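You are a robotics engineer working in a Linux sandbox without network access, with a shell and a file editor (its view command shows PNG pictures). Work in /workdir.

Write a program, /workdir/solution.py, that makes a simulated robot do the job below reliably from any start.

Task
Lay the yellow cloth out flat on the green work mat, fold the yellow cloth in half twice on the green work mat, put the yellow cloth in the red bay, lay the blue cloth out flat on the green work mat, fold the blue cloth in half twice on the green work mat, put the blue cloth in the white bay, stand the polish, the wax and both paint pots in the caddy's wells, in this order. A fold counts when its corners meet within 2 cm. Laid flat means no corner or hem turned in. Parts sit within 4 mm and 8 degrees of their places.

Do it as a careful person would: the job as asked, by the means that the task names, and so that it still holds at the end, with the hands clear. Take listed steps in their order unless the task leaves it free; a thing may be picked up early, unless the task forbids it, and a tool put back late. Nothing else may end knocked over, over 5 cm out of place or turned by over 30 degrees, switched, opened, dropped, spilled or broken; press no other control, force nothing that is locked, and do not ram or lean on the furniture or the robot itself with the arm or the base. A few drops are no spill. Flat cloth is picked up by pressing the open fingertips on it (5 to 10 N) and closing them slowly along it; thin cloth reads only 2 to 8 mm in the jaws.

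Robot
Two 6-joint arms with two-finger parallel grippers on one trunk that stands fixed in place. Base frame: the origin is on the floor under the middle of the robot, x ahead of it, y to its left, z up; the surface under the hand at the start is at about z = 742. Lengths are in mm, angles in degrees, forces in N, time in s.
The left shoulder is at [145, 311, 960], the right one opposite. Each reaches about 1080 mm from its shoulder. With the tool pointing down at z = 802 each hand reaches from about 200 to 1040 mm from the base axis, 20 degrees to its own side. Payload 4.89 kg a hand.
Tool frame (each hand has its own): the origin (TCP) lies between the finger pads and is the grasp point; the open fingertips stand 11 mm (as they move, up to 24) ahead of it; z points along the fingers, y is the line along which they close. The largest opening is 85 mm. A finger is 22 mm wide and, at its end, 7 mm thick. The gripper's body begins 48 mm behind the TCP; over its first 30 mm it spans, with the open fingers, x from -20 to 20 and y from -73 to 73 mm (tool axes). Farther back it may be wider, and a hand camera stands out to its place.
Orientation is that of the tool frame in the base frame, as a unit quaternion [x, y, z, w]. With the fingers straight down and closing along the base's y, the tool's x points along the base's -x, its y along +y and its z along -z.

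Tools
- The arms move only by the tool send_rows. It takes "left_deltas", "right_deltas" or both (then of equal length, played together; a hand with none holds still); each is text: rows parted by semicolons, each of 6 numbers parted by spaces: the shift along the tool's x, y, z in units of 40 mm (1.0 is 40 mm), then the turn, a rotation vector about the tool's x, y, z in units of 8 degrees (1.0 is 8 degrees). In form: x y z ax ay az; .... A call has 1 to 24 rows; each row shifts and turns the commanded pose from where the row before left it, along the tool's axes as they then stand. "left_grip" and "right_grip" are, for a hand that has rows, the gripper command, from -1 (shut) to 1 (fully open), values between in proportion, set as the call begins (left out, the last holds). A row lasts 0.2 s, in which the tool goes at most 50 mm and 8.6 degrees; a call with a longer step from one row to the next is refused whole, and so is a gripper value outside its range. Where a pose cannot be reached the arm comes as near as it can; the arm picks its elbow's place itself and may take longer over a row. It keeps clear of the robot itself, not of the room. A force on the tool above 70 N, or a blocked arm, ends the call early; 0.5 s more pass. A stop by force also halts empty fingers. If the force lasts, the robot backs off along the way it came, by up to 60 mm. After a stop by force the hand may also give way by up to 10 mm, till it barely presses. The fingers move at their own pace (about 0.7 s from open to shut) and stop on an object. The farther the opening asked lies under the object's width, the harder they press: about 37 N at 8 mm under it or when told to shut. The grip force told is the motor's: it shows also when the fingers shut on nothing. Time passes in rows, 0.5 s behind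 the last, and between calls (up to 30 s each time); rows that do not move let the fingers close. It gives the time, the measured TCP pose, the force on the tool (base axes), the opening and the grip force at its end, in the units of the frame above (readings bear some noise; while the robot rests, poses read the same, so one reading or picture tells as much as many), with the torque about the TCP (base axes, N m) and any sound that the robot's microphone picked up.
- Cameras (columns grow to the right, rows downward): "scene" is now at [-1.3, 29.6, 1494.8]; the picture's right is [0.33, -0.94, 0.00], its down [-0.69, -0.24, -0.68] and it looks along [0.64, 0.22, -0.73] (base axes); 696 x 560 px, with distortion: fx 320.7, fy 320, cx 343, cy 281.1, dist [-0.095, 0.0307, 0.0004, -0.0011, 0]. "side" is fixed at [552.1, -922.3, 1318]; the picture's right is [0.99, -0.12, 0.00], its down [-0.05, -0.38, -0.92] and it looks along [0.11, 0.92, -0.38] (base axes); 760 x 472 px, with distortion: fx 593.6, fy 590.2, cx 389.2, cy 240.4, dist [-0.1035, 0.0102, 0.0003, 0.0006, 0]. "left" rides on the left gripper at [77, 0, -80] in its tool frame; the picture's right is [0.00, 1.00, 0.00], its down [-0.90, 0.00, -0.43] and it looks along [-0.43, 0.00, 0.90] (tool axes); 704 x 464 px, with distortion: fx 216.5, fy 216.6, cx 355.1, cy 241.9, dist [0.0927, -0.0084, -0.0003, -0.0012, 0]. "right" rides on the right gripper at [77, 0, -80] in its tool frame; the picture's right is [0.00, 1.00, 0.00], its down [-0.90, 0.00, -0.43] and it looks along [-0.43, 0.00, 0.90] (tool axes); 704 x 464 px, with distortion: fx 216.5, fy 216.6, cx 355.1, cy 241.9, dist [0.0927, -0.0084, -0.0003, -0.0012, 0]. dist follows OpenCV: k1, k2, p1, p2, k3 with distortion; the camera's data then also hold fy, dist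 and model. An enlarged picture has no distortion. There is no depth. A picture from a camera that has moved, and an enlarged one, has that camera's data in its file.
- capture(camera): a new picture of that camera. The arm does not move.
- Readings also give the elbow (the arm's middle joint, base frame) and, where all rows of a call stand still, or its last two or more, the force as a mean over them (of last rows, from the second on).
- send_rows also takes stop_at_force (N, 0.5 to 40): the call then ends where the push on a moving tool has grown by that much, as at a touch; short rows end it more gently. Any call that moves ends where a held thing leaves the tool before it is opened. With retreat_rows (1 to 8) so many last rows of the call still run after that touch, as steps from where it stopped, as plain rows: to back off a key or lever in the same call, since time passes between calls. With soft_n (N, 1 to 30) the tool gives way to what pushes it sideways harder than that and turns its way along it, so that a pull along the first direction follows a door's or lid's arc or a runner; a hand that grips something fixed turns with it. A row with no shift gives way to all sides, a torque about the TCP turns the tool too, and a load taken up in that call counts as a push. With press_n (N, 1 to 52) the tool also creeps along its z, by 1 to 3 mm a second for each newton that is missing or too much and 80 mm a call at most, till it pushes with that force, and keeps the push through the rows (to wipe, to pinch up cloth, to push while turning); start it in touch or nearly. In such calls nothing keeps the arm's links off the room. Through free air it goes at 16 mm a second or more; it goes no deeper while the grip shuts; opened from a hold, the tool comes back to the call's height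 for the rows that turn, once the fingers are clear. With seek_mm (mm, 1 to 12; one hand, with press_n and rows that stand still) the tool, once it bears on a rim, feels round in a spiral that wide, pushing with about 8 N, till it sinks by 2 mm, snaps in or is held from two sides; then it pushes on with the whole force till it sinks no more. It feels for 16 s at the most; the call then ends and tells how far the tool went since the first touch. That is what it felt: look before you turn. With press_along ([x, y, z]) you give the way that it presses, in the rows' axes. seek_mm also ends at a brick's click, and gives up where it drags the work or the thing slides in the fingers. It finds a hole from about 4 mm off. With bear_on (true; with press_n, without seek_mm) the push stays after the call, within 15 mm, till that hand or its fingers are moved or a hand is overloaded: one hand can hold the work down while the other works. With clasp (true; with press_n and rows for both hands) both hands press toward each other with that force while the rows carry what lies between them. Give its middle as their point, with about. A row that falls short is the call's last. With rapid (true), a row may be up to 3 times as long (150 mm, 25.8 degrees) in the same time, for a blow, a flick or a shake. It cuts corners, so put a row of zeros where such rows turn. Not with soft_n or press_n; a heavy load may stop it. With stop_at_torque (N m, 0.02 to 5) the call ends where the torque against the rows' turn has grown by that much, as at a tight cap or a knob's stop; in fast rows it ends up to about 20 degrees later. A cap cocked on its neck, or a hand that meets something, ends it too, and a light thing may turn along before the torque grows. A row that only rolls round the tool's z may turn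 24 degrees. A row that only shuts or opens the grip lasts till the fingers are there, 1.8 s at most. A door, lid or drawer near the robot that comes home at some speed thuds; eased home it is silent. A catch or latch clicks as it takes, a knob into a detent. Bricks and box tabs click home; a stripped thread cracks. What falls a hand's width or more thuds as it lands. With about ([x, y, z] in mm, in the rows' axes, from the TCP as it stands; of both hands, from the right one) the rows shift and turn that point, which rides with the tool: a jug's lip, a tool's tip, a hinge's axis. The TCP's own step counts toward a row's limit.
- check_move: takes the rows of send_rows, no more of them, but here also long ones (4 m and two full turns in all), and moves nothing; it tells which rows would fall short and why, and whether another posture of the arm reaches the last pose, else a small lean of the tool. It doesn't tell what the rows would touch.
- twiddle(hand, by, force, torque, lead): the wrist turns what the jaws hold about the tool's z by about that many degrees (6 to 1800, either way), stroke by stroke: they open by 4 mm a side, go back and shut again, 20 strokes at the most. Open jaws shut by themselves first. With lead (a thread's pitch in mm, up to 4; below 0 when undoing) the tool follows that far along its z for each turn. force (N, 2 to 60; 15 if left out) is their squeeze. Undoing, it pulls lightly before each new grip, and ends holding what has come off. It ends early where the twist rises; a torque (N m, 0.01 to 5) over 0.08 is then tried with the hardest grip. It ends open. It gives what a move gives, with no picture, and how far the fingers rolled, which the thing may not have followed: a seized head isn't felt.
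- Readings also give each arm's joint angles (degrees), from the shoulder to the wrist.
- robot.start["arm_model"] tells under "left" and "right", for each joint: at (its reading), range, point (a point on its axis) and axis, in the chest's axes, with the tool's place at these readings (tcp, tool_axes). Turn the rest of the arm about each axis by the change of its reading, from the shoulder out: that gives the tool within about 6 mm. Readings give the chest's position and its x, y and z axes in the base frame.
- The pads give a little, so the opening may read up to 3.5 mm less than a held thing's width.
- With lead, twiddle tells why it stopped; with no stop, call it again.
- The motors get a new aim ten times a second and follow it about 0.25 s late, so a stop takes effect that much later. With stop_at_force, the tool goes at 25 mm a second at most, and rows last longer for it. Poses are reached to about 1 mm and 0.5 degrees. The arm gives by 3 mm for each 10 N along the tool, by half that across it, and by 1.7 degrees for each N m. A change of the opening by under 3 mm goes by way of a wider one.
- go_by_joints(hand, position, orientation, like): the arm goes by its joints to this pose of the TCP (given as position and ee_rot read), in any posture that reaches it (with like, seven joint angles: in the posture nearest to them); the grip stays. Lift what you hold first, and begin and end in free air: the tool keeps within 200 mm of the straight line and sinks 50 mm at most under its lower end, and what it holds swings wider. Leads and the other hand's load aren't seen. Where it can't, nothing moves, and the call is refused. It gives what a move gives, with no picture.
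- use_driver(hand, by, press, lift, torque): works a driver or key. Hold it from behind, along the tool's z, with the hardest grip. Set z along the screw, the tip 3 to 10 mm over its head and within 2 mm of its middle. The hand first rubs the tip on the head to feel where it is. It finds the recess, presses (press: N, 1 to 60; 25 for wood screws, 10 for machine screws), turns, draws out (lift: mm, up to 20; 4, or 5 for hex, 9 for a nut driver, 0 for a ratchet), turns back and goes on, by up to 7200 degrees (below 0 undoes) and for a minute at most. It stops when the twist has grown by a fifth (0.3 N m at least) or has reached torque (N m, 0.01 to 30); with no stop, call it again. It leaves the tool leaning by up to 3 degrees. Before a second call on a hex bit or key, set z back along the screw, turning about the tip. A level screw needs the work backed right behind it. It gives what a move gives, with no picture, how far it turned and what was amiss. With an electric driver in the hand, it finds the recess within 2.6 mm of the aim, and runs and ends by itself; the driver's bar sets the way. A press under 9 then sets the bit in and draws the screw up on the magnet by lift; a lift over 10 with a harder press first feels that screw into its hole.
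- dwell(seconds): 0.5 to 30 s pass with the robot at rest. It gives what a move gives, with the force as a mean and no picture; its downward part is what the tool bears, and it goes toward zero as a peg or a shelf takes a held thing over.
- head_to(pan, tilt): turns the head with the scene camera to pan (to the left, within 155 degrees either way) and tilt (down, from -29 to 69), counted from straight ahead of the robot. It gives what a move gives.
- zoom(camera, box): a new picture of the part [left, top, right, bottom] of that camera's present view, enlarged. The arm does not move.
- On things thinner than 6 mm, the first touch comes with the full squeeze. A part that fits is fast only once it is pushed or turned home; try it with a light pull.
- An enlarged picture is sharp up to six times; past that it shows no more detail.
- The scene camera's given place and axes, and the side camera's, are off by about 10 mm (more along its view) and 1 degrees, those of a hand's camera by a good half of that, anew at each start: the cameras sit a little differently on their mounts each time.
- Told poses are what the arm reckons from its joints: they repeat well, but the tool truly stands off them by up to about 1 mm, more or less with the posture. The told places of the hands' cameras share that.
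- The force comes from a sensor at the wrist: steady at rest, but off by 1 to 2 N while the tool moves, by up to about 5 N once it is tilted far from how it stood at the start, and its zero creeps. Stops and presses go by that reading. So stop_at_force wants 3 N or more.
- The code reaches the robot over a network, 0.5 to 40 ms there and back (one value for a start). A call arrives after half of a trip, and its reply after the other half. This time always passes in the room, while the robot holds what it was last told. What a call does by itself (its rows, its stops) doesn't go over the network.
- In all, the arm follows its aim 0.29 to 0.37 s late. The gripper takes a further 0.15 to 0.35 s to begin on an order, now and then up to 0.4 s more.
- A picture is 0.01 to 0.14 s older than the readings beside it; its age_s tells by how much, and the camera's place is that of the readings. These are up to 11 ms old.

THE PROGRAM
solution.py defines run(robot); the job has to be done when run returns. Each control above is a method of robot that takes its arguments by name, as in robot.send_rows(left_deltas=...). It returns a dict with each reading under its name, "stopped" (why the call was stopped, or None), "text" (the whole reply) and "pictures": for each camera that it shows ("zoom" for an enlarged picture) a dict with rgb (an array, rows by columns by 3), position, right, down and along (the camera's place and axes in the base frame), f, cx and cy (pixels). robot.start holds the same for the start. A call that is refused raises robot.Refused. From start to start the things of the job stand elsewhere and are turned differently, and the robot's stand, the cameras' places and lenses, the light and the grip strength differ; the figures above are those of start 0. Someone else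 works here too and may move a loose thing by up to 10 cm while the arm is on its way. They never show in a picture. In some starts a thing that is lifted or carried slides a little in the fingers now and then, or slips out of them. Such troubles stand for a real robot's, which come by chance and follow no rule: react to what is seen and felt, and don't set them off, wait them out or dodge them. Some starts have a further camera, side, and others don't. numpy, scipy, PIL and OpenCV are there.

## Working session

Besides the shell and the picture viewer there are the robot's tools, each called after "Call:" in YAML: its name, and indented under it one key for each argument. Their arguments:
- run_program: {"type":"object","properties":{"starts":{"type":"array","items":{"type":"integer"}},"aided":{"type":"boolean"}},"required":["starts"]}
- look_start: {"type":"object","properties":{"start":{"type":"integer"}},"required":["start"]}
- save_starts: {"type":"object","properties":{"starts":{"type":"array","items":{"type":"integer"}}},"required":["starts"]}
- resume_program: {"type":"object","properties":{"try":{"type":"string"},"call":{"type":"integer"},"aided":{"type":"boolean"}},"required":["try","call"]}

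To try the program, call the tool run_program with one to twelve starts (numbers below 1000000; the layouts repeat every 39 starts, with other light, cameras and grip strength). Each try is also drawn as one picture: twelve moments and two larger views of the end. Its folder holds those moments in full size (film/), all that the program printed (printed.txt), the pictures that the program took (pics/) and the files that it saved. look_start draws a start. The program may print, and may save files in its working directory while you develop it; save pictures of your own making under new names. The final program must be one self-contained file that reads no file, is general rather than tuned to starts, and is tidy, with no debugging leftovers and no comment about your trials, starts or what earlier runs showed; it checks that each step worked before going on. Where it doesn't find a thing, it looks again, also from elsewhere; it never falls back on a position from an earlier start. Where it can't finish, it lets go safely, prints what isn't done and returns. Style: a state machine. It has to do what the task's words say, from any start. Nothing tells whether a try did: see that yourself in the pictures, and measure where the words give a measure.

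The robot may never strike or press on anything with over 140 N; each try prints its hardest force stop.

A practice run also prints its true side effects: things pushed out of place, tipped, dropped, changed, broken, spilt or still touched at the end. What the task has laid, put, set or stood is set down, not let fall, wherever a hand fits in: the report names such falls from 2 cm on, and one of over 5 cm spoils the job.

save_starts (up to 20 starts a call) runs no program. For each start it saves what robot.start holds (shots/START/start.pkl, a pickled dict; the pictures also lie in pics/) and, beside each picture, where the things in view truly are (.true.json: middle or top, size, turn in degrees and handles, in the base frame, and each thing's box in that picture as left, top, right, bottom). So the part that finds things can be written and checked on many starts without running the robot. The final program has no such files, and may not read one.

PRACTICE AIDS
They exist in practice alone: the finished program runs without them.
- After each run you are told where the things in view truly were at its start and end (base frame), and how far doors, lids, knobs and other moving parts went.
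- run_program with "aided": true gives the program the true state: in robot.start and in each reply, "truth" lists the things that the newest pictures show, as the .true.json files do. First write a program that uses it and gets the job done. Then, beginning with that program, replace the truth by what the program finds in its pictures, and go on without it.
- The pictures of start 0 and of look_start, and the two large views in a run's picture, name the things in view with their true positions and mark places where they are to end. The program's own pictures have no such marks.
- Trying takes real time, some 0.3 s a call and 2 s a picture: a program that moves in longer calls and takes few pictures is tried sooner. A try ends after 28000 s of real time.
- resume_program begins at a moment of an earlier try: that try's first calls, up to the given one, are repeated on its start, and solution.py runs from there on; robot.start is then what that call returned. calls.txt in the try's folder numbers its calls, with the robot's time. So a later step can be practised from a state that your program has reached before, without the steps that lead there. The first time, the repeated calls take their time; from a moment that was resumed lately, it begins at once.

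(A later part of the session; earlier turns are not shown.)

```bash
cd /workdir && sed -n 1,420p src/f_cloth.py
```

```text
# ---------------------------------------------------------------- handling a cloth

LANE_Y = 80.0                   # the middle of the strip of the mat on which cloths are laid
HEAPS = {"yellow": (-60, 340), "blue": (140, 340)}      # where to look first, in the mat's frame
OUTWARD = {LEFT: 1, RIGHT: -1}
PINCH = 30.0                    # the fingers' opening before a pinch
SPLAY = {LEFT: 15.0, RIGHT: 25.0}

# Ways to lay what hangs from the hands: advance, height, the fingertips' trailing lean, mm a row.
TRAIL_WAY = ((0, 370, 0, 12), (30, 330, 0, 22), (110, 285, 0, 22), (210, 200, 0, 22), (340, 50, -15, 22),
             (370, 20, -15, 22))
SPREAD_WAY = ((0, 280, 0, 12), (25, 237, 0, 15), (75, 192, 0, 18), (165, 117, -8, 22), (270, 32, -15, 22),
              (305, 18, -15, 12))
FOLD_WAY = ((0, 152, 0, 25), (1, 150, 0, 0.7), (12, 145, 0, 10), (45, 133, 0, 12), (72, 114, 0, 14), (100, 88, 12, 16),
            (138, 50, 30, 16), (167, 21, 30, 16), (180, 12, 30, 10))
OVERHANG = 21.0                 # so far cloth juts out over a rim without drooping
FLAT_TILT = 48.0                # the hand's lean as it takes cloth from the side
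TAIL = 60.0                     # a trailed square follows the hand like a point so far behind it
WRIST_NEAR = 312.0              # a wrist nearer than this meets the trunk


def placed(hold, frame, height, lean=(0, 0)):
    """The poses of hands that stand as the hold ({hand: pose}) says within a frame."""
    return {h: tilted(pose(frame.at(p[:2]), height, p[3] + frame.yaw, *p[4:]), lean) for h, p in hold.items()}


def laying(hold, start, direction, way):
    """The stations that lay a hanging cloth from a start frame on, along a direction in that frame."""
    ahead, stations = turned(direction, start.yaw), []
    for advance, height, lean, step in way:
        place = start.centre + advance * ahead
        if ahead[0] < -0.7:
            lean = min(lean, np.degrees((place[0] - WRIST_NEAR) / 266))
        stations.append({**placed(hold, Frame(place, start.yaw), height, -lean * ahead), "step": step})
    return stations


def abreast(span):
    """The hold of two hands side by side, leaning apart where they are close."""
    return {h: pose([0, side * span / 2], 0, -90 * side, SPLAY[h] * ramp(span, 205, 130)) for h, side in OUTWARD.items()}


class Cloth:
    """Spreads, folds and puts away the cloth of one colour."""

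    def __init__(self, bench, colour):
        self.bench, self.arms, self.colour = bench, bench.arms, colour
        self.outline = self.view = None
        self.centre = None              # where it should lie
        self.held_at = []               # where the hands last let go of it
        self.sense = 0                  # the sense in which it was just spread
        self.folded = False             # whether a fold has brought its corners to the far side
        self.touch_ups = Counter()      # what was tried since it was last laid
        self.lifts = self.near_misses = self.folds = 0
        self.random = np.random.default_rng(0)

    def trace(self, centre, half, level):
        """Takes the outline of the cloth, as lying on that level, from where the camera is."""
        SPY[0].tag = 'look ' + self.colour  # DBG
        self.view = self.bench.eye.enlarged(centre, half)
        SPY[0].tag = ''  # DBG
        rim = cloth_rim(self.view, self.colour, centre, half + 100, self.bench.caddy, level)
        self.outline = None if rim is None else Outline(rim)
        return self.outline

    def look(self, centre, half, height, level=2.0):
        """Takes the outline from above, with the hands clear of the cloth."""
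        poses = [pose(centre + [45, 0], h) for h in range(height, height - 101, -20)]
        above = next((p for p in poses if self.arms.reaches(LEFT, p)), None)
        above = self.bench.vantage(poses[-1][:2], poses[-1][2]) if above is None else above
        self.arms.travel({LEFT: above, RIGHT: self.bench.aside()}, 85)
        return self.trace(centre, half, level)

    def find(self):
        """Looks for the cloth where it should lie, else elsewhere; and again, if it is off the picture's middle."""
        places = list(self.bench.mat.at([HEAPS[self.colour], (0, LANE_Y + 20), (-160, 100), (0, -150)]))
        for centre in places if self.centre is None else [self.centre] + places[1:] + places[:1]:
            for _ in range(3):
                if self.look(centre, 225, 330) is None:
                    break
                if np.abs(self.outline.rim - centre).max() < 185:
                    return self.outline
                offset = self.bench.mat.offsets((self.outline.rim.min(axis=0) + self.outline.rim.max(axis=0)) / 2)
                centre, last = self.bench.mat.at(np.clip(offset, [-200, -200], [150, 350])), centre
                if norm(centre - last) < 30:
                    return self.outline
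        if self.outline is None:
            raise Setback(f"the {self.colour} cloth is not to be seen")
        return self.outline

    def carry(self, stations, rest=1):
        """Takes the held cloth through stations, with the tools leaning where reach needs it."""
        hands = [h for h in HANDS if h in stations[0]]
        for station, hand in itertools.product(stations, hands):
            leaned = self.arms.leaned(hand, station[hand])
            station[hand] = station[hand] if leaned is None else leaned
        self.check_hold(hands)
        self.arms.follow(stations, rest=rest)
        self.check_hold(hands)

    def check_hold(self, hands):
        if min(self.arms.width(h) for h in hands) < 1.0:
            raise Slipped(f"the {self.colour} cloth is not in the fingers")

    def press(self, grips, force):
        """Sets the fingertips on the cloth and lowers them till they push with that force.

        An arm that is drawn in is stiff, and pushes less.
        """
        arms = self.arms
        touch = {h: raised(p, 2 + heel(p)) for h, p in grips.items()}
        wanted = {h: np.interp(arm_shape(h, p)[1], [300, 500], [0.7 * force, force]) for h, p in grips.items()}
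        arms.follow([{h: raised(p, 9) for h, p in touch.items()}], step=20, rest=4)
        free = {h: arms.force(h)[2] for h in grips}
        arms.follow([touch], step=3, stop_at_force=8, rest=3)
        for _ in range(10):
            lack = {h: wanted[h] - arms.force(h)[2] + free[h] for h in grips if arms.aims[h][2] > touch[h][2] - 9}
            lack = {h: newtons for h, newtons in lack.items() if not -3 < newtons < 1}
            if not lack:
                return
            arms.follow([{h: raised(arms.aims[h], -np.clip(newtons / 3.5, -1, 2.5)) for h, newtons in lack.items()}],
                        rest=3)

    def pinch(self, grips, opening=PINCH):
        """Presses the open fingertips on the cloth under them and closes them along it."""
        arms = self.arms
        for force in (5.5, 8.0):
            self.press(grips, force)
            arms.stay(list(grips), opening=0)
            DBG('   shut', *[(h[0], round(arm_shape(h, p)[1]), round(p[4]), round(arms.pose(h)[2], 1), arms.force(h)[2], arms.width(h)) for h, p in grips.items()])
            grips = {h: p for h, p in grips.items() if arms.width(h) < 1.8}
            if not grips:
                return
            arms.follow([{h: raised(p, 25) for h, p in grips.items()}], step=8, opening=opening, rest=0)
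        raise Setback("the fingers missed the cloth")

    def pick_up(self, grips, destination):
        """Pinches the cloth in order to lay it anew."""
        self.lifts += 1
        self.arms.travel({h: raised(p, 55) for h, p in grips.items()}, PINCH, rest=0)
        self.pinch(grips)
        self.centre, self.held_at, self.sense, self.folded, self.touch_ups = destination, [], 0, False, Counter()

    def grip_at(self, hand, vertex, side, facing):
        """What speaks against pinching at a vertex, along its hem on one side (1 or -1), and the pose for it.

        A pinch leaves a crease. Along a hem that does no harm; across a corner it turns the corner in.
        """
        square, choices = ramp(vertex.angle, 50, 80), []
        place = vertex.place + (34 - 7 * square) * turned(vertex.inward, -16 * side * square)
        yaw = facing + wrap(bearing(vertex.inward) + side * (15 + 30 * square) - facing, 180)
        for turn in range(-20, 21, 10) if self.bench.room_at(place) else ():
            ends = self.arms.pitched(hand, [pose(place, self.bench.level(place) + h, yaw + turn) for h in (0, 60)])
            if ends is not None:
                ahead = np.clip(ends[0][4], -8, 8) * heading(yaw + turn)
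                choices.append(((turn / 25) ** 2 + (ends[0][4] / 50) ** 2,
                                shifted(ends[0], ahead * (ahead @ vertex.inward > 0))))
        return min(choices, key=lambda choice: choice[0], default=(np.inf, None))

    def promise(self, vertex):
        """How likely a vertex is to be one of the cloth's own corners."""
        x, y = self.outline.frame.offsets(vertex.place)
        return vertex.corner + self.folded * (0.6 * np.sign(x) + 0.3 * np.sign(y))

    def choose_point(self):
        """The best grip for the left hand alone (at a likely corner, else anywhere), and its vertex."""
        outline, choices = self.outline, []
        spots = list(outline.vertices)
        for place in outline.rim[::40]:
            inward = unit(outline.frame.centre - place)
            spots += [Vertex(0, place + depth * inward, inward, 0, -0.55 - depth / 100) for depth in (0, 35)]
        for spot, side in itertools.product(spots, (1, -1)):
            cost, grip = self.grip_at(LEFT, spot, side, 0)
            if grip is not None and outline.depth(grip[:2]) > 5:
                choices.append((self.promise(spot) - cost + self.random.normal(0, 0.1), grip, spot))
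        if not choices:
            raise Setback(f"the {self.colour} cloth is out of reach")
        return max(choices, key=lambda choice: choice[0])[1:]

    def trail(self, grip, vertex):
        """Lifts the cloth by one point till it hangs, and trails it out across the mat."""
        mat = self.bench.mat
        start = Frame(mat.at([-30, 330]), mat.yaw + 7)
        hold = {LEFT: pose([0, 0], 0, np.clip(wrap(grip[3] + 90 - bearing(vertex.inward)), -135, 135))}
        self.pick_up({LEFT: grip}, start.at([0, -225]))
        self.carry([{LEFT: pose(grip[:2] + share * (start.centre - grip[:2]), height, grip[3]), "step": step}
                    for share, height, step in ((0.1, 120, 25), (0.6, 370, 35))], rest=0)
        self.carry(laying(hold, start, [0, -1], TRAIL_WAY))
        self.arms.withdraw([LEFT])

    def choose_pair(self):
        """The best grips for both hands, at best at the ends of a hem that hung free, and the sense to lay in.

        The sense is 1 away from the robot and -1 toward it; the cloth keeps its upper side up.
        """
        outline, choices = self.outline, []
        for right, left in itertools.permutations(outline.vertices, 2):
            span, turn = norm(left.place - right.place), wrap(bearing(left.place - right.place) - 90)
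            if span < 150 or not -80 < turn < 100:
                continue
            costs, grips = zip(*(self.grip_at(h, v, np.copysign(1, across(v.inward) @ heading(facing)), facing)
                                 for h, v, facing in ((LEFT, left, turn - 90), (RIGHT, right, turn + 90))))
            hem = ramp(outline.waviness(left, right), 25, 10) * ramp(abs(span - 240), 45, 20)
            again = sum(norm(v.place - place) < 55 for v in (left, right) for place in self.held_at)
            merit = ((self.promise(left) + self.promise(right)) * (1 + 0.5 * hem) + hem + min(span, 260) / 200
                     - 2 * left.corner * right.corner * ramp(span, 265, 285) - 0.5 * again ** 2
                     - sum(costs) - (turn / 150) ** 2 + self.random.normal(0, 0.1))
            if np.isfinite(merit) and hand_gap(dict(zip(HANDS, grips))) > 20:
                sense = -np.copysign(1, (left.inward + right.inward) @ heading(turn))
                choices.append((merit, dict(zip(HANDS, grips)), sense))
        return max(choices, key=lambda choice: choice[0])[1:] if choices else None

    def spread(self, grips, sense):
        """Lifts the cloth by two points, draws it out between them and lays it on the mat."""
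        mat = self.bench.mat
        line = grips[LEFT][:2] - grips[RIGHT][:2]
        middle, span, turn = grips[RIGHT][:2] + line / 2, norm(line) - 4, wrap(bearing(line) - 90 - mat.yaw)
        farthest = min(np.clip(790 - mat.centre[0], 140, 205), self.bench.free_depth() - 45)
        nearest = max(WRIST_NEAR + 45 - mat.centre[0], -230)
        start = Frame(mat.at([nearest if sense > 0 else farthest, LANE_Y]), mat.yaw)
        aloft, stations = placed(abreast(span), start, 0), []
        for share, height in ((0, 40), (0.1, 120), (0.25, 200), (0.5, 265), (0.75, 280), (1, 280)):
            frame = Frame(middle + share * (start.at([40 * sense, 0]) - middle), mat.yaw + (1 - share) * turn)
            stations.append({h: np.r_[p[:3], grips[h][3:] + share * (aloft[h][3:] - grips[h][3:])]
                             for h, p in placed(abreast(span), frame, height).items()} | {"step": 28})
        self.pick_up(grips, start.at([205 * sense, 0]))
        self.carry(stations, rest=3)
        if self.outline.open < 0.85:
            span = self.draw_out(span)
        self.carry(laying(abreast(span), start, [sense, 0], SPREAD_WAY))
        self.held_at, self.sense = [self.arms.aims[h][:2] for h in HANDS], sense
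        self.arms.withdraw(HANDS)

    def draw_out(self, span):
        """Parts the hands till the cloth between them begins to pull; returns the span just short of that."""
        arms = self.arms
        line = unit(arms.aims[LEFT][:2] - arms.aims[RIGHT][:2])
        ends = {h: shifted(arms.aims[h], OUTWARD[h] * line * max(300 - span, 1) / 2) for h in HANDS}

        def pull():
            return (arms.force(RIGHT) - arms.force(LEFT))[:2] @ line / 2

        slack = pull()
        for _ in range(8):
            if not arms.follow([ends], step=2, stop_at_force=2.5, rest=0):
                break
            arms.stay(HANDS, 3)
            DBG('   pull', round(norm(arms.pose(LEFT)[:2] - arms.pose(RIGHT)[:2])), pull() - slack)
            if pull() - slack > 0.8:
                break
        DBG('   drawn', round(span), round(norm(arms.pose(LEFT)[:2] - arms.pose(RIGHT)[:2])), pull() - slack, [arms.width(h) for h in HANDS])
        return norm(arms.pose(LEFT)[:2] - arms.pose(RIGHT)[:2]) - 7

    def touch(self, ways, force):
        """Sets the shut fingertips on the cloth where their ways ({hand: upright poses}) begin.

        Returns the ways with the lean that reach needs, and at the height that keeps the push.
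        """
        def leanings(hand):
            outward = heading(arm_shape(hand, ways[hand][0])[0])
            for lean in sorted(range(-40, 41, 4), key=abs):
                way = [tilted(p, lean * outward) for p in ways[hand]]
                if all(arms.reaches(hand, raised(p, up)) and self.bench.room_at(p[:2]) for p in way for up in (0, 40)):
                    yield way

        arms = self.arms
        leaning = next(({LEFT: left, RIGHT: right} for left in leanings(LEFT) for right in leanings(RIGHT)
                        if min(hand_gap(dict(zip(HANDS, both))) for both in zip(left, right)) > 12), None)
        if leaning is None:
            raise Setback(f"the {self.colour} cloth is out of reach")
        arms.travel({h: raised(way[0], 40) for h, way in leaning.items()}, 0, rest=0)
        self.press({h: way[0] for h, way in leaning.items()}, force)
        return {h: [raised(p, arms.aims[h][2] + heel(p) - heel(way[0])) for p in way] for h, way in leaning.items()}

    def stroke(self, ways):
        """Draws the cloth along the mat with the fingertips, by ways of equal length."""
        ways = self.touch(ways, 3.5)
        stations = [dict(zip(ways, both), step=7) for both in zip(*ways.values())]
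        self.arms.follow(stations + [{h: raised(way[-1], 30) for h, way in ways.items()}], step=15, rest=0)

    def slide(self, corners, shifts):
        """Slides two corners (the left hand's and the right hand's) by shifts ({hand: shift})."""
        starts = {h: pose(self.inside(corner), 0, -90 * OUTWARD[h]) for h, corner in zip(HANDS, corners)}
        self.stroke({h: [p, shifted(p, shifts[h])] for h, p in starts.items()})

    def glide(self, goal):
        """Slides the flat cloth as a whole toward a frame, by a quarter turn at most."""
        start = self.outline.frame
        half = np.clip(goal.yaw - start.yaw, -90, 90) / 2
        way = np.linspace([*start.centre, -half], [*goal.centre, half], int(abs(half) / 7) + 2)
        self.centre, self.sense = goal.centre, 0
        self.stroke({h: [pose([x, y] + side * 102 * heading(85 + turn), 0, turn - 60 * side) for x, y, turn in way]
                     for h, side in OUTWARD.items()})

    def home(self):
        """Where the cloth should lie to be folded."""
        mat = self.bench.mat
        return Frame(mat.at([np.clip(560 - mat.centre[0], -50, 40), LANE_Y]), mat.yaw)

    def brink(self):
        """Where the cloth should lie for its turned-in corner to jut out over the mat's left edge."""
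        mat, gaps = self.bench.mat, self.outline.gaps
        x = min(mat.offsets(self.home().centre)[0], 15)
        y = MAT_HALF[1] - SIDE / 2 ** 0.5 + 2 * max(gaps.max(), 16) + 20
        return Frame(mat.at([x, y]), mat.yaw + wrap(90 - bearing(SQUARE[gaps.argmax()])))

    def turn_out(self):
        """Draws the corner that juts out back onto the mat, under a fingertip that hovers just above the cloth.

        The mat's edge catches a tip that is turned under, and the finger one that is turned over.
        """
        arms, mat = self.arms, self.bench.mat
        x, y = mat.offsets(self.outline.corners[self.outline.gaps.argmax()])
        back = turned([0, MAT_HALF[1] - 36 - y], mat.yaw)
        pull = pose(mat.at([x, y - 290]), 0, 60)
        ways = self.touch({LEFT: [pose(mat.at([x, MAT_HALF[1] - 17]), 0, mat.yaw)],
                           RIGHT: [pull, shifted(pull, back)]}, 2.5)
        hover = np.r_[ways[LEFT][0][:2], arms.pose(LEFT)[2] + 1.0, ways[LEFT][0][3:]]
        start, end = (raised(p, -2) for p in ways[RIGHT])
        self.centre = self.outline.frame.centre + back
        for s in np.linspace(0, 1, 8) if SLOW else ():  # DBG
            arms.follow([{LEFT: hover, RIGHT: start + s * (end - start)}], step=4); TIPS(SPY[0], 'pull'); DBG('   pull', round(s * norm(back)), arms.pose(LEFT)[2], arms.force(LEFT), arms.force(RIGHT), max((list(np.r_[mat.offsets(c[:2])[::-1], c[2]].round()) for c in OC(SPY[0], self.colour))))  # DBG
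            if s == 1: start = end  # DBG
        arms.follow([{LEFT: hover, RIGHT: start}, {RIGHT: end, "step": 4},
                     {LEFT: raised(hover, 30), RIGHT: raised(end, 30)}], step=15, rest=0)

    def inside(self, corner):
        """A place just inside the corner of that number, and past its tip if that is turned in."""
        place, gap = self.outline.corners[corner], self.outline.gaps[corner]
        return place + (24 + 2.2 * gap * (gap > 7)) * unit(self.outline.corners.mean(axis=0) - place)

    def smooth(self):
        """Slides the cloth back by its trailing corners, which pulls out the pleat along the hem that was held."""
        back, corners = -60 * self.sense * heading(self.bench.mat.yaw), (3, 0) if self.sense > 0 else (2, 1)
        self.centre, self.sense = self.outline.frame.centre + back, 0
        self.slide(corners, dict.fromkeys(HANDS, back))

    def stretch(self):
        """Draws the ends of the shorter diagonal apart, which pulls out wrinkles."""
        corners = self.outline.corners
        left, right = min((2, 0), (3, 1), key=lambda ends: norm(corners[ends[0]] - corners[ends[1]]))
        diagonal = corners[left] - corners[right]
        lack = np.clip(1.45 * SIDE - norm(diagonal), 6, 50)
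        self.slide((left, right), {h: OUTWARD[h] * lack / 2 * unit(diagonal) for h in HANDS})

    def midline(self, first):
        """The rim's points in the middles of a side and of the opposite one."""
        corners = np.roll(self.outline.corners, -first, axis=0)
        ends = corners[:2].mean(axis=0), corners[2:].mean(axis=0)
        return [self.outline.crossing(end, ends[1] - ends[0]) for end in ends]

    def overweight(self, hand):
        """How much farther the cloth reaches to one side of the fingers than to the other."""
        view = View(self.arms.robot.capture(camera=hand)["pictures"][hand])
        p = self.arms.pose(hand)
        band = view.sample(at_height(Frame(p[:2], p[3]).at(grid([0, 0], (20, 150), 1.0)), 2), balanced(view.rgb))
        along = np.flatnonzero(colour_mask(band, self.colour, 0.7).sum(axis=0) > 8) - 150
        DBG('    along', hand[0], along[[0, -1]] if len(along) else None)
        return along[0] + along[-1] if len(along) else np.inf

    def fold_once(self):
        """Lifts the flat cloth by its middle line, so that it hangs folded, and lays it as a strip.

        The strip's right end juts out over the caddy's rim, where a finger can get under both
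        its layers. The right hand keeps hold of the fold there.
        """
        arms, caddy = self.arms, self.bench.caddy
        right, left = self.midline(0)
        frame = Frame((right + left) / 2, bearing(left - right) - 90)
        hold = {h: pose([0, OUTWARD[h] * (norm(left - right) / 2 - 12)], 0, -90) for h in HANDS}
        grips = {h: arms.pitched(h, [p, raised(p, FOLD_WAY[0][1])], 24) for h, p in placed(hold, frame, 0).items()}
        if any(ends is None or not self.bench.room_at(ends[0][:2]) for ends in grips.values()):
            raise Setback(f"the {self.colour} cloth lies out of reach for a fold")
        hems_x = max(78, WRIST_NEAR + 312 - caddy.centre[0])
        start = Frame(caddy.at([hems_x + 68, BAY_HALF - OVERHANG + norm(left - right) / 2]), caddy.yaw)
        way = laying(hold, start, [-1, 0], FOLD_WAY)
        for station in way:
            station[RIGHT][2] += np.interp(station[RIGHT][2], [12, 112], [CADDY_TOP + 4, 0])
        arms.travel({h: raised(ends[0], 14) for h, ends in grips.items()}, 36)
        before = np.array([self.overweight(h) for h in HANDS])
        if np.abs(before).max() > 30:
            raise Setback(f"the {self.colour} cloth is no longer where it was")
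        self.pinch({h: ends[0] for h, ends in grips.items()}, 36)
        after = np.array([self.overweight(h) for h in HANDS])
        DBG('   overweight', before, after - before)
        if np.abs(after - before).max() > 12:
            raise Setback(f"the fingers took the {self.colour} cloth off its middle")
        self.centre, self.folded = start.at([-110, 0]), True
        self.carry([{h: ends[1] for h, ends in grips.items()} | {"step": 16}], rest=0)
        self.carry(way)
        self.arms.withdraw([LEFT])
        held = way[-1][RIGHT]
        arms.move(RIGHT, tilted(pose(held, held[2], caddy.yaw - 90), 45 * heading(caddy.yaw)), rest=0)

    def look_at_strip(self):
        """The corners of the strip that the right hand holds: far right, far left and near left."""
        centre = self.arms.aims[RIGHT][:2] + [50, 115]
        self.arms.travel({LEFT: self.bench.vantage(centre + [110, 30], 220)}, 85)
        if self.trace(centre, 170, 4) is None:
            raise Setback(f"the {self.colour} cloth is not to be seen")
        corners = self.outline.corners[1:].copy()
        corners[0] = self.view.ground(self.view.pixels(at_height(corners[0], 4)), CADDY_TOP + 2)
        return corners

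    def grasp_flat(self, corner):
        """Takes the corner that juts out over the rim from the side; returns the hand's yaw for that."""
        arms, caddy = self.arms, self.bench.caddy
        x, y = caddy.offsets(corner) + [-15, 17]
        nail, ahead = caddy.at([max(x, 52), min(y, BAY_HALF - 6)]), heading(caddy.yaw + 90)
        for yaw in caddy.yaw + np.r_[15, -190:-211:-2]:
            pointing = heading(wrap(yaw, 180) + 90)
            grip = tilted(pose(nail + 14 * pointing, CADDY_FLOOR + 21, yaw), FLAT_TILT * pointing)
            ready = shifted(grip, -22 * ahead)
            if arms.reaches(LEFT, ready) and (yaw < -90 or arm_shape(LEFT, ready)[1] < 780):
                break
        else:
            raise Setback(f"the end of the {self.colour} cloth is out of reach")
        arms.move(LEFT, self.bench.vantage(nail + [40, 130], 170, max(yaw, -150)), rest=0)
```

```bash
cd /workdir && sed -n 420,480p src/f_cloth.py; cat src/e_bench.py
```

```text
        arms.move(LEFT, self.bench.vantage(nail + [40, 130], 170, max(yaw, -150)), rest=0)
        arms.follow([{LEFT: raised(ready, 45)}, {LEFT: ready, "step": 10}, {LEFT: grip, "step": 6},
                     {LEFT: raised(grip, 12), "step": 6}], opening=42)
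        TIPS(SPY[0], 'in', LEFT, (235, 150, 475, 350))  # DBG
        arms.stay([LEFT], opening=0)
        DBG('   flat', round(yaw), round(x), round(y), arms.width(LEFT), round(hand_gap(arms.aims)))
        return yaw

    def fold_twice(self, corners):
        """Turns the strip's right half over onto its left half, like a page."""
        arms, ahead = self.arms, heading(self.bench.caddy.yaw)
        yaw = self.grasp_flat(corners[0])
        end = bearing(corners[1] - corners[2])
        starts = {h: arms.aims[h][:2] for h in HANDS}
        goals = dict(zip(HANDS, Frame(corners[1], end).at([[-15, -15], [-114, -12]])))
        stations = []
        for angle in (18, 35, 50, 70, 90, 110, 130, 150, 165, 180):
            cos, sin = heading(angle)
            share, twist = (1 - cos) / 2, (1 - cos) * (-15 if yaw > -90 else 22)
            at = {h: pose(starts[h] + share * (goals[h] - starts[h]), 40 - 25 * share + 72 * sin) for h in HANDS}
            at[LEFT][3], at[RIGHT][3] = yaw + twist, bearing(ahead) - 90 + angle
            lean = (FLAT_TILT - 78 * share) * heading(wrap(yaw, 180) + twist + 90) - 10 * sin * ahead
            stations.append({LEFT: tilted(at[LEFT], lean), RIGHT: tilted(at[RIGHT], 45 * ahead), "step": 14})
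        self.carry(stations, rest=2)
        arms.follow([{h: raised(arms.aims[h], 4) for h in HANDS}], opening=16, rest=0)
        self.arms.withdraw(HANDS, 16)

    def put_away(self):
        """Takes the folded cloth by its last fold and trails it low over the rim into its bay."""
        bay, inward = self.bay(), across(unit(self.outline.corners[1] - self.outline.corners[0]))
        astride = pose(self.midline(0)[0] + 6 * inward, 0.8, bearing(inward) - 90, 0, 4.4)
        if not self.bench.room_at(astride[:2]):
            raise Setback(f"there is no room for the fingers at the {self.colour} cloth")
        self.arms.travel({LEFT: self.bench.vantage(self.bench.mat.at([-40, 230]), 200),
                          RIGHT: raised(astride, 30)}, 27, rest=0)
        self.pinch({RIGHT: astride}, 27)
        grip = self.arms.aims[RIGHT]
        tail = grip[:2] + TAIL * inward
        knots = np.array([tail, tail - 60 * inward, bay.at([0, 170]), bay.at([0, 110])])
        shares = np.linspace(0, 1, 11)[:, None]
        tails = shares ** [0, 1, 2, 3] * (1 - shares) ** [3, 2, 1, 0] * [1, 3, 3, 1] @ knots
        tails = np.vstack([tails, bay.at([[0, y] for y in np.linspace(90, TAIL - 51, 5)])])
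        stations = []
        for tail, course in zip(tails[1:], np.gradient(tails, axis=0)[1:]):
            place = tail + TAIL * unit(course)
            height = min(50, 13 + 0.8 * norm(place - grip[:2]), 19 + 0.6 * norm(tail - tails[-1]))
            tilt = min(35, np.degrees((place[0] - WRIST_NEAR) / 266) / max(-unit(course)[0], 0.01))
            stations.append({RIGHT: pose(place, height, bearing(-course) - 90, 0, tilt), "step": 12})
        stations[-1][RIGHT][5] = 28
        self.carry(stations)
        self.centre = bay.centre
        self.arms.withdraw([RIGHT], 22)

    def unevenness(self):
        return unevenness(self.view, self.outline.frame, np.maximum(self.outline.half - 20, 10))

    def bay(self):
        return Frame(self.bench.caddy.at(BAYS[self.colour]), self.bench.caddy.yaw)


# ---------------------------------------------------------------- the bench and its supplies

class Supply:
    def __init__(self, kind, well_y):
        self.kind, self.well_y = kind, well_y
        self.place = None
        self.stowed = False


class Bench:
    """Knows where the mat, the caddy and the supplies are, and handles the supplies."""

    def __init__(self, arms):
        self.arms = arms
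        self.eye = Eye(arms)
        self.mat = self.caddy = None
        self.supplies = [Supply(kind, y) for kind, y in WELLS]

    def vantage(self, xy, height, yaw=0.0):
        p = self.arms.leaned(LEFT, pose(xy, height, yaw))
        if p is None:
            raise Setback("no place to look from")
        return p

    def aside(self):
        """Where the right hand waits, out of the left one's way and sight."""
        return pose([430, self.mat.centre[1] - 420], 200, 50)

    def room_at(self, place):
        """Whether fingers can work there: on the table, clear of the caddy's walls and of the supplies."""
        offsets = self.caddy.offsets(place)
        in_bay = min(np.abs(offsets - bay).max() for bay in BAYS.values()) < BAY_HALF - 35
        return (self.mat.offsets(place)[0] > 15 - MAT_HALF[0]
                and (in_bay or (np.abs(offsets) - CADDY_HALF).max() > 35)
                and all(norm(s.place - place) > s.kind.radius + 55 for s in self.loose()))

    def free_depth(self):
        """How far behind its middle the mat is free of supplies."""
        return min((self.mat.offsets(s.place)[0] - s.kind.radius for s in self.loose()), default=260.0)

    def overviews(self):
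        views = []
        for offset, height, yaw in (((30, 120), 320, 0), ((20, 90), 320, 75), ((120, 140), 220, 0),
                                    ((20, 40), 320, -75), ((0, -130), 200, -90)):
            self.arms.travel({LEFT: self.vantage(self.mat.at(offset), height, yaw), RIGHT: RIGHT_REST}, 85)
            views.append(self.eye.whole())
        return views

    def survey(self):
        """Finds the mat, calibrates the camera on it, and finds the caddy and the supplies."""
        robot = self.arms.robot
        self.mat = find_mat(View(robot.capture(camera="scene")["pictures"]["scene"]))
        for pan in (15, 40, -15):
            if self.mat is None:
                self.arms.travel({RIGHT: RIGHT_REST})
                robot.head_to(pan=pan, tilt=50)
                self.mat = find_mat(View(robot.capture(camera="scene")["pictures"]["scene"]))
        if self.mat is None:
            raise Setback("the mat is not to be seen")
        pictures = [view.picture for view in self.overviews()]
        self.eye.mount, self.mat, agreement = calibrate(pictures, self.mat)
        if agreement < 0.7:
            raise Setback("the pictures of the mat disagree")
        self.arms.wall_y = self.mat.centre[1] + WALL_OFFSET
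        views = [View(picture, self.eye.mount) for picture in pictures]
        self.locate_caddy(views[::-1], Frame(self.mat.at(CADDY_OFFSET), self.mat.yaw))
        self.locate_supplies(views)

    def locate_caddy(self, views, near):
        for view in views:
            caddy = find_caddy(view, near)
            if caddy is not None:
                self.caddy = caddy
                return
        raise Setback("the caddy is not to be seen")

    def check_caddy(self):
        """Finds the caddy anew, in case it has been moved."""
        def views():
            for offset, height in (((50, 50), 130), ((-20, 90), 220), ((60, 120), 280)):
                self.arms.travel({LEFT: self.vantage(self.caddy.at(offset), height), RIGHT: self.aside()}, 85)
                yield self.eye.whole()

        self.locate_caddy(views(), self.caddy)

    def loose(self):
        """The supplies that are known to stand outside the caddy."""
        return [s for s in self.supplies if not s.stowed and s.place is not None]

    def locate_supplies(self, views):
        taken = [(self.caddy.at([0, y]), 35) for _, y in WELLS]
        for supply in self.supplies:
            if not supply.stowed:
                supply.place = find_supply(views, supply.kind, self.mat.at([90, 150]), (310, 300), 1.5, taken)
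                if supply.place is not None:
                    taken.append((supply.place, supply.kind.radius))

    def level(self, xy):
        """The height of the surface there: the caddy's floor, the mat or the table."""
        if (np.abs(self.caddy.offsets(xy)) < CADDY_HALF).all():
            return CADDY_FLOOR
        return 0.0 if (np.abs(self.mat.offsets(xy)) < MAT_HALF).all() else -2.0

    def sight(self, kind, near, yaw, half=25):
        """Looks closely for such a thing standing near a place."""
        foot = self.level(near)
        top = foot + kind.height
        self.arms.travel({LEFT: self.vantage(near, top + 80, yaw)}, 85)
        view = self.eye.enlarged(near, half + kind.lid + 12, top)
        lifted = kind._replace(height=top, band_height=kind.band_height + foot)
        return find_supply([view], lifted, near, half, 0.7)

    def grips(self, supply, goal=None):
        """The pose to take a supply with most room for the fingers, and the same at the goal."""
        others = [s for s in self.loose() if s is not supply]
        choices = []
        for yaw in range(-120, 91, 15):
            ends = [pose(xy, self.level(xy) + supply.kind.grip + lift, yaw)
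                    for lift in (0, 55) for xy in (supply.place, supply.place if goal is None else goal)]
            ends = self.arms.pitched(LEFT, ends, 24)
            if ends is None:
                continue
            jaws = supply.place + np.outer([-1, 1], heading(yaw + 90)) * (supply.kind.radius + 28)
            gaps = [gap_to_segment(s.place, *jaws) - s.kind.radius for s in others]
            gaps.extend((np.abs(self.caddy.offsets(jaws)) - CADDY_HALF).max(axis=1))
            choices.append((min(gaps + [35]) - 0.6 * abs(ends[0][4]) - 0.02 * abs(yaw), ends[:2]))
        return max(choices, key=lambda choice: choice[0])[1] if choices else None

    def take(self, supply, goal=None):
        """Grips a supply where a last look finds it; returns the poses that grips() gives."""
        kind = supply.kind
        ends = self.grips(supply, goal)
        if ends is None:
            raise Setback(f"the {kind.name} is out of reach")
        supply.place = self.sight(kind, supply.place, ends[0][3])
        if supply.place is None:
            raise Setback(f"the {kind.name} is no longer where it was")
        grip = np.r_[supply.place, ends[0][2:]]
        self.arms.move(LEFT, raised(grip, kind.height - kind.grip + 10), opening=2 * kind.radius + 22)
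        if self.arms.feel(LEFT, grip, 5, 5):
            raise Setback(f"the fingers met something beside the {kind.name}")
        self.arms.stay([LEFT], 2, opening=2 * kind.radius - 10)
        if not self.holds(kind):
            raise Setback(f"the fingers missed the {kind.name}")
        return grip, ends[1]

    def holds(self, kind):
        return abs(self.arms.width(LEFT) + 1 - 2 * kind.radius) < 4

    def carry_height(self, supply, start, goal):
        """How high a supply's foot must be to pass over what stands along a straight way."""
        tops = [s.kind.height for s in self.loose() if s is not supply
                and gap_to_segment(s.place, start, goal) < s.kind.radius + supply.kind.radius + 24]
        way = np.linspace(start, goal, 30)
        if (np.abs(self.caddy.offsets(way)) < CADDY_HALF + supply.kind.radius + 15).all(axis=1).any():
            tops.append(CADDY_TOP + 14)
        return max(tops, default=0) + 8

    def let_go(self, kind):
        self.arms.stay([LEFT], 2, opening=2 * kind.radius + 14)
        self.arms.move(LEFT, raised(self.arms.pose(LEFT), kind.height - kind.grip + 12), step=20)

    def put_down(self):
        """Stands a supply that is still in the fingers on a free part of the mat."""
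        kind = next((kind for kind, _ in WELLS if self.holds(kind)), None)
        if kind is None or self.arms.readings["left_grip_force"] < 3:
            return
        held = self.arms.aims[LEFT]
        spot = max(self.mat.at(grid([-40, 40], 80, 80).reshape(-1, 2)),
                   key=lambda p: min([norm(s.place - p) for s in self.loose()] + [100]) - 0.01 * norm(p - held[:2]))
        goal = pose(spot, kind.grip - 12, *held[3:])
        self.arms.travel({LEFT: raised(goal, CLEAR)})
        self.arms.move(LEFT, raised(goal, 30), step=20)
        self.arms.feel(LEFT, goal, 2, 4)
        self.let_go(kind)
        for supply in self.supplies:
            supply.place = None

    def needed_depth(self):
        """How far behind its middle the cloths need the mat."""
        return max(198.0, 717 - self.mat.centre[0])

    def in_the_way(self):
        return [s for s in self.loose() if self.mat.offsets(s.place)[0] - s.kind.radius < self.needed_depth()]

    def set_down(self, supply, offsets):
        """Stands a supply at the first of these places on the mat that is free and in reach."""
        spot = next((p for p in self.mat.at(offsets)
                     if all(norm(s.place - p) > 72 for s in self.loose() if s is not supply)
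                     and self.arms.pitched(LEFT, [pose(p, 80)], 16) and self.grips(supply, p)), None)
        if spot is None:
            raise Setback(f"no room for the {supply.kind.name}")
        grip, goal = self.take(supply, spot)
        lift = self.carry_height(supply, supply.place, spot)
        supply.place = None
        self.arms.follow([{LEFT: raised(grip, lift), "step": 20}, {LEFT: raised(goal, lift)},
                          {LEFT: raised(goal, 5), "step": 20}], step=30)
        self.arms.feel(LEFT, raised(goal, -1), 2, 4)
        at = self.arms.pose(LEFT)
        self.let_go(supply.kind)
        supply.place = self.sight(supply.kind, spot, goal[3])
        if supply.place is None:
            raise Setback(f"the {supply.kind.name} does not stand where it was put")
        aside = turned(supply.place - at[:2], -goal[3])
        DBG('  e', aside, goal[3:5])
        if norm(aside) < 4:
            self.eye.mount[0] -= 0.4 * aside[1]

    def park(self, supply):
        """Stands a supply behind the part of the mat that the cloths need."""
        def cost(offset):
            spot = self.mat.at(offset)
            return 2 * self.carry_height(supply, supply.place, spot) + 0.1 * norm(spot - supply.place) - offset[0]

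        depths = [x for x in (275, 255, 240, 225) if x - supply.kind.radius > self.needed_depth() + 4]
        self.set_down(supply, sorted(itertools.product(depths, range(-130, 191, 80)), key=cost))

    def stow(self, supply):
        """Stands a supply in its well."""
        arms, kind, yaw = self.arms, supply.kind, self.caddy.yaw + 90
        lane = 75 if arms.reaches(LEFT, pose(self.caddy.at([90, supply.well_y]), 50, yaw)) else -75
        gate = self.caddy.at([lane, CADDY_HALF[1] + 70])
        upright = self.grips(supply)
        if upright is None or upright[0][4]:
            self.set_down(supply, self.mat.offsets(gate) + [[0, 0], [0, 80], [-lane, 0], [-lane, 80]])
        well = self.caddy.at([0, supply.well_y])
        arms.travel({LEFT: self.vantage(well, CADDY_TOP + 80, yaw)}, 85)
        well = find_well(self.eye.enlarged(well, 45, CADDY_TOP), kind, well, 12)
        if well is None:
            raise Setback(f"the well for the {kind.name} is not to be seen")
        self.caddy.centre += well - self.caddy.at([0, supply.well_y])
        grip = self.take(supply)[0]
        ahead = (grip - arms.pose(LEFT))[:2] @ heading(grip[3])
        low = kind.grip + self.carry_height(supply, grip[:2], gate)
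        high = max(low, kind.grip + CADDY_TOP + 20)
        supply.place = None
        arms.follow([{LEFT: pose(grip, low, grip[3]), "step": 20}, {LEFT: pose(gate, low, grip[3])},
                     {LEFT: pose(gate, low, yaw)}, {LEFT: pose(gate, high, yaw)},
                     {LEFT: pose(self.caddy.at([lane, supply.well_y]), high, yaw)},
                     {LEFT: pose(well, high, yaw)}], step=35)
        self.insert(kind, pose(well - ahead * heading(yaw), kind.grip + CADDY_FLOOR, yaw))
        self.let_go(kind)
        seen = self.sight(kind, well, yaw, 6)
        DBG('  seen', None if seen is None else seen - well)
        if seen is None or norm(seen - well) > 4:
            raise Setback(f"the {kind.name} does not stand in its well")
        supply.stowed = True

    def insert(self, kind, seated):
        """Lowers the held supply into a well, trying places round about while it meets the rim."""
        tries = [(1.8 * (i + j % 2 / 2), 1.5 * j) for i in range(-4, 5) for j in range(-1, 2)]
        for offset in sorted(tries, key=lambda o: np.hypot(o[0], 1.5 * o[1])):
            goal = shifted(seated, turned(offset, seated[3]))
            self.arms.move(LEFT, raised(goal, CADDY_TOP + 3), step=10)
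            self.arms.feel(LEFT, goal, 2.5, 5)
            DBG('  ins', self.arms.pose(LEFT) - seated, self.arms.force(LEFT))
            if self.arms.pose(LEFT)[2] < seated[2] + 9:
                return
            self.arms.move(LEFT, raised(self.arms.pose(LEFT), 4), step=10, rest=0)
        raise Setback(f"the {kind.name} does not go into its well")
```

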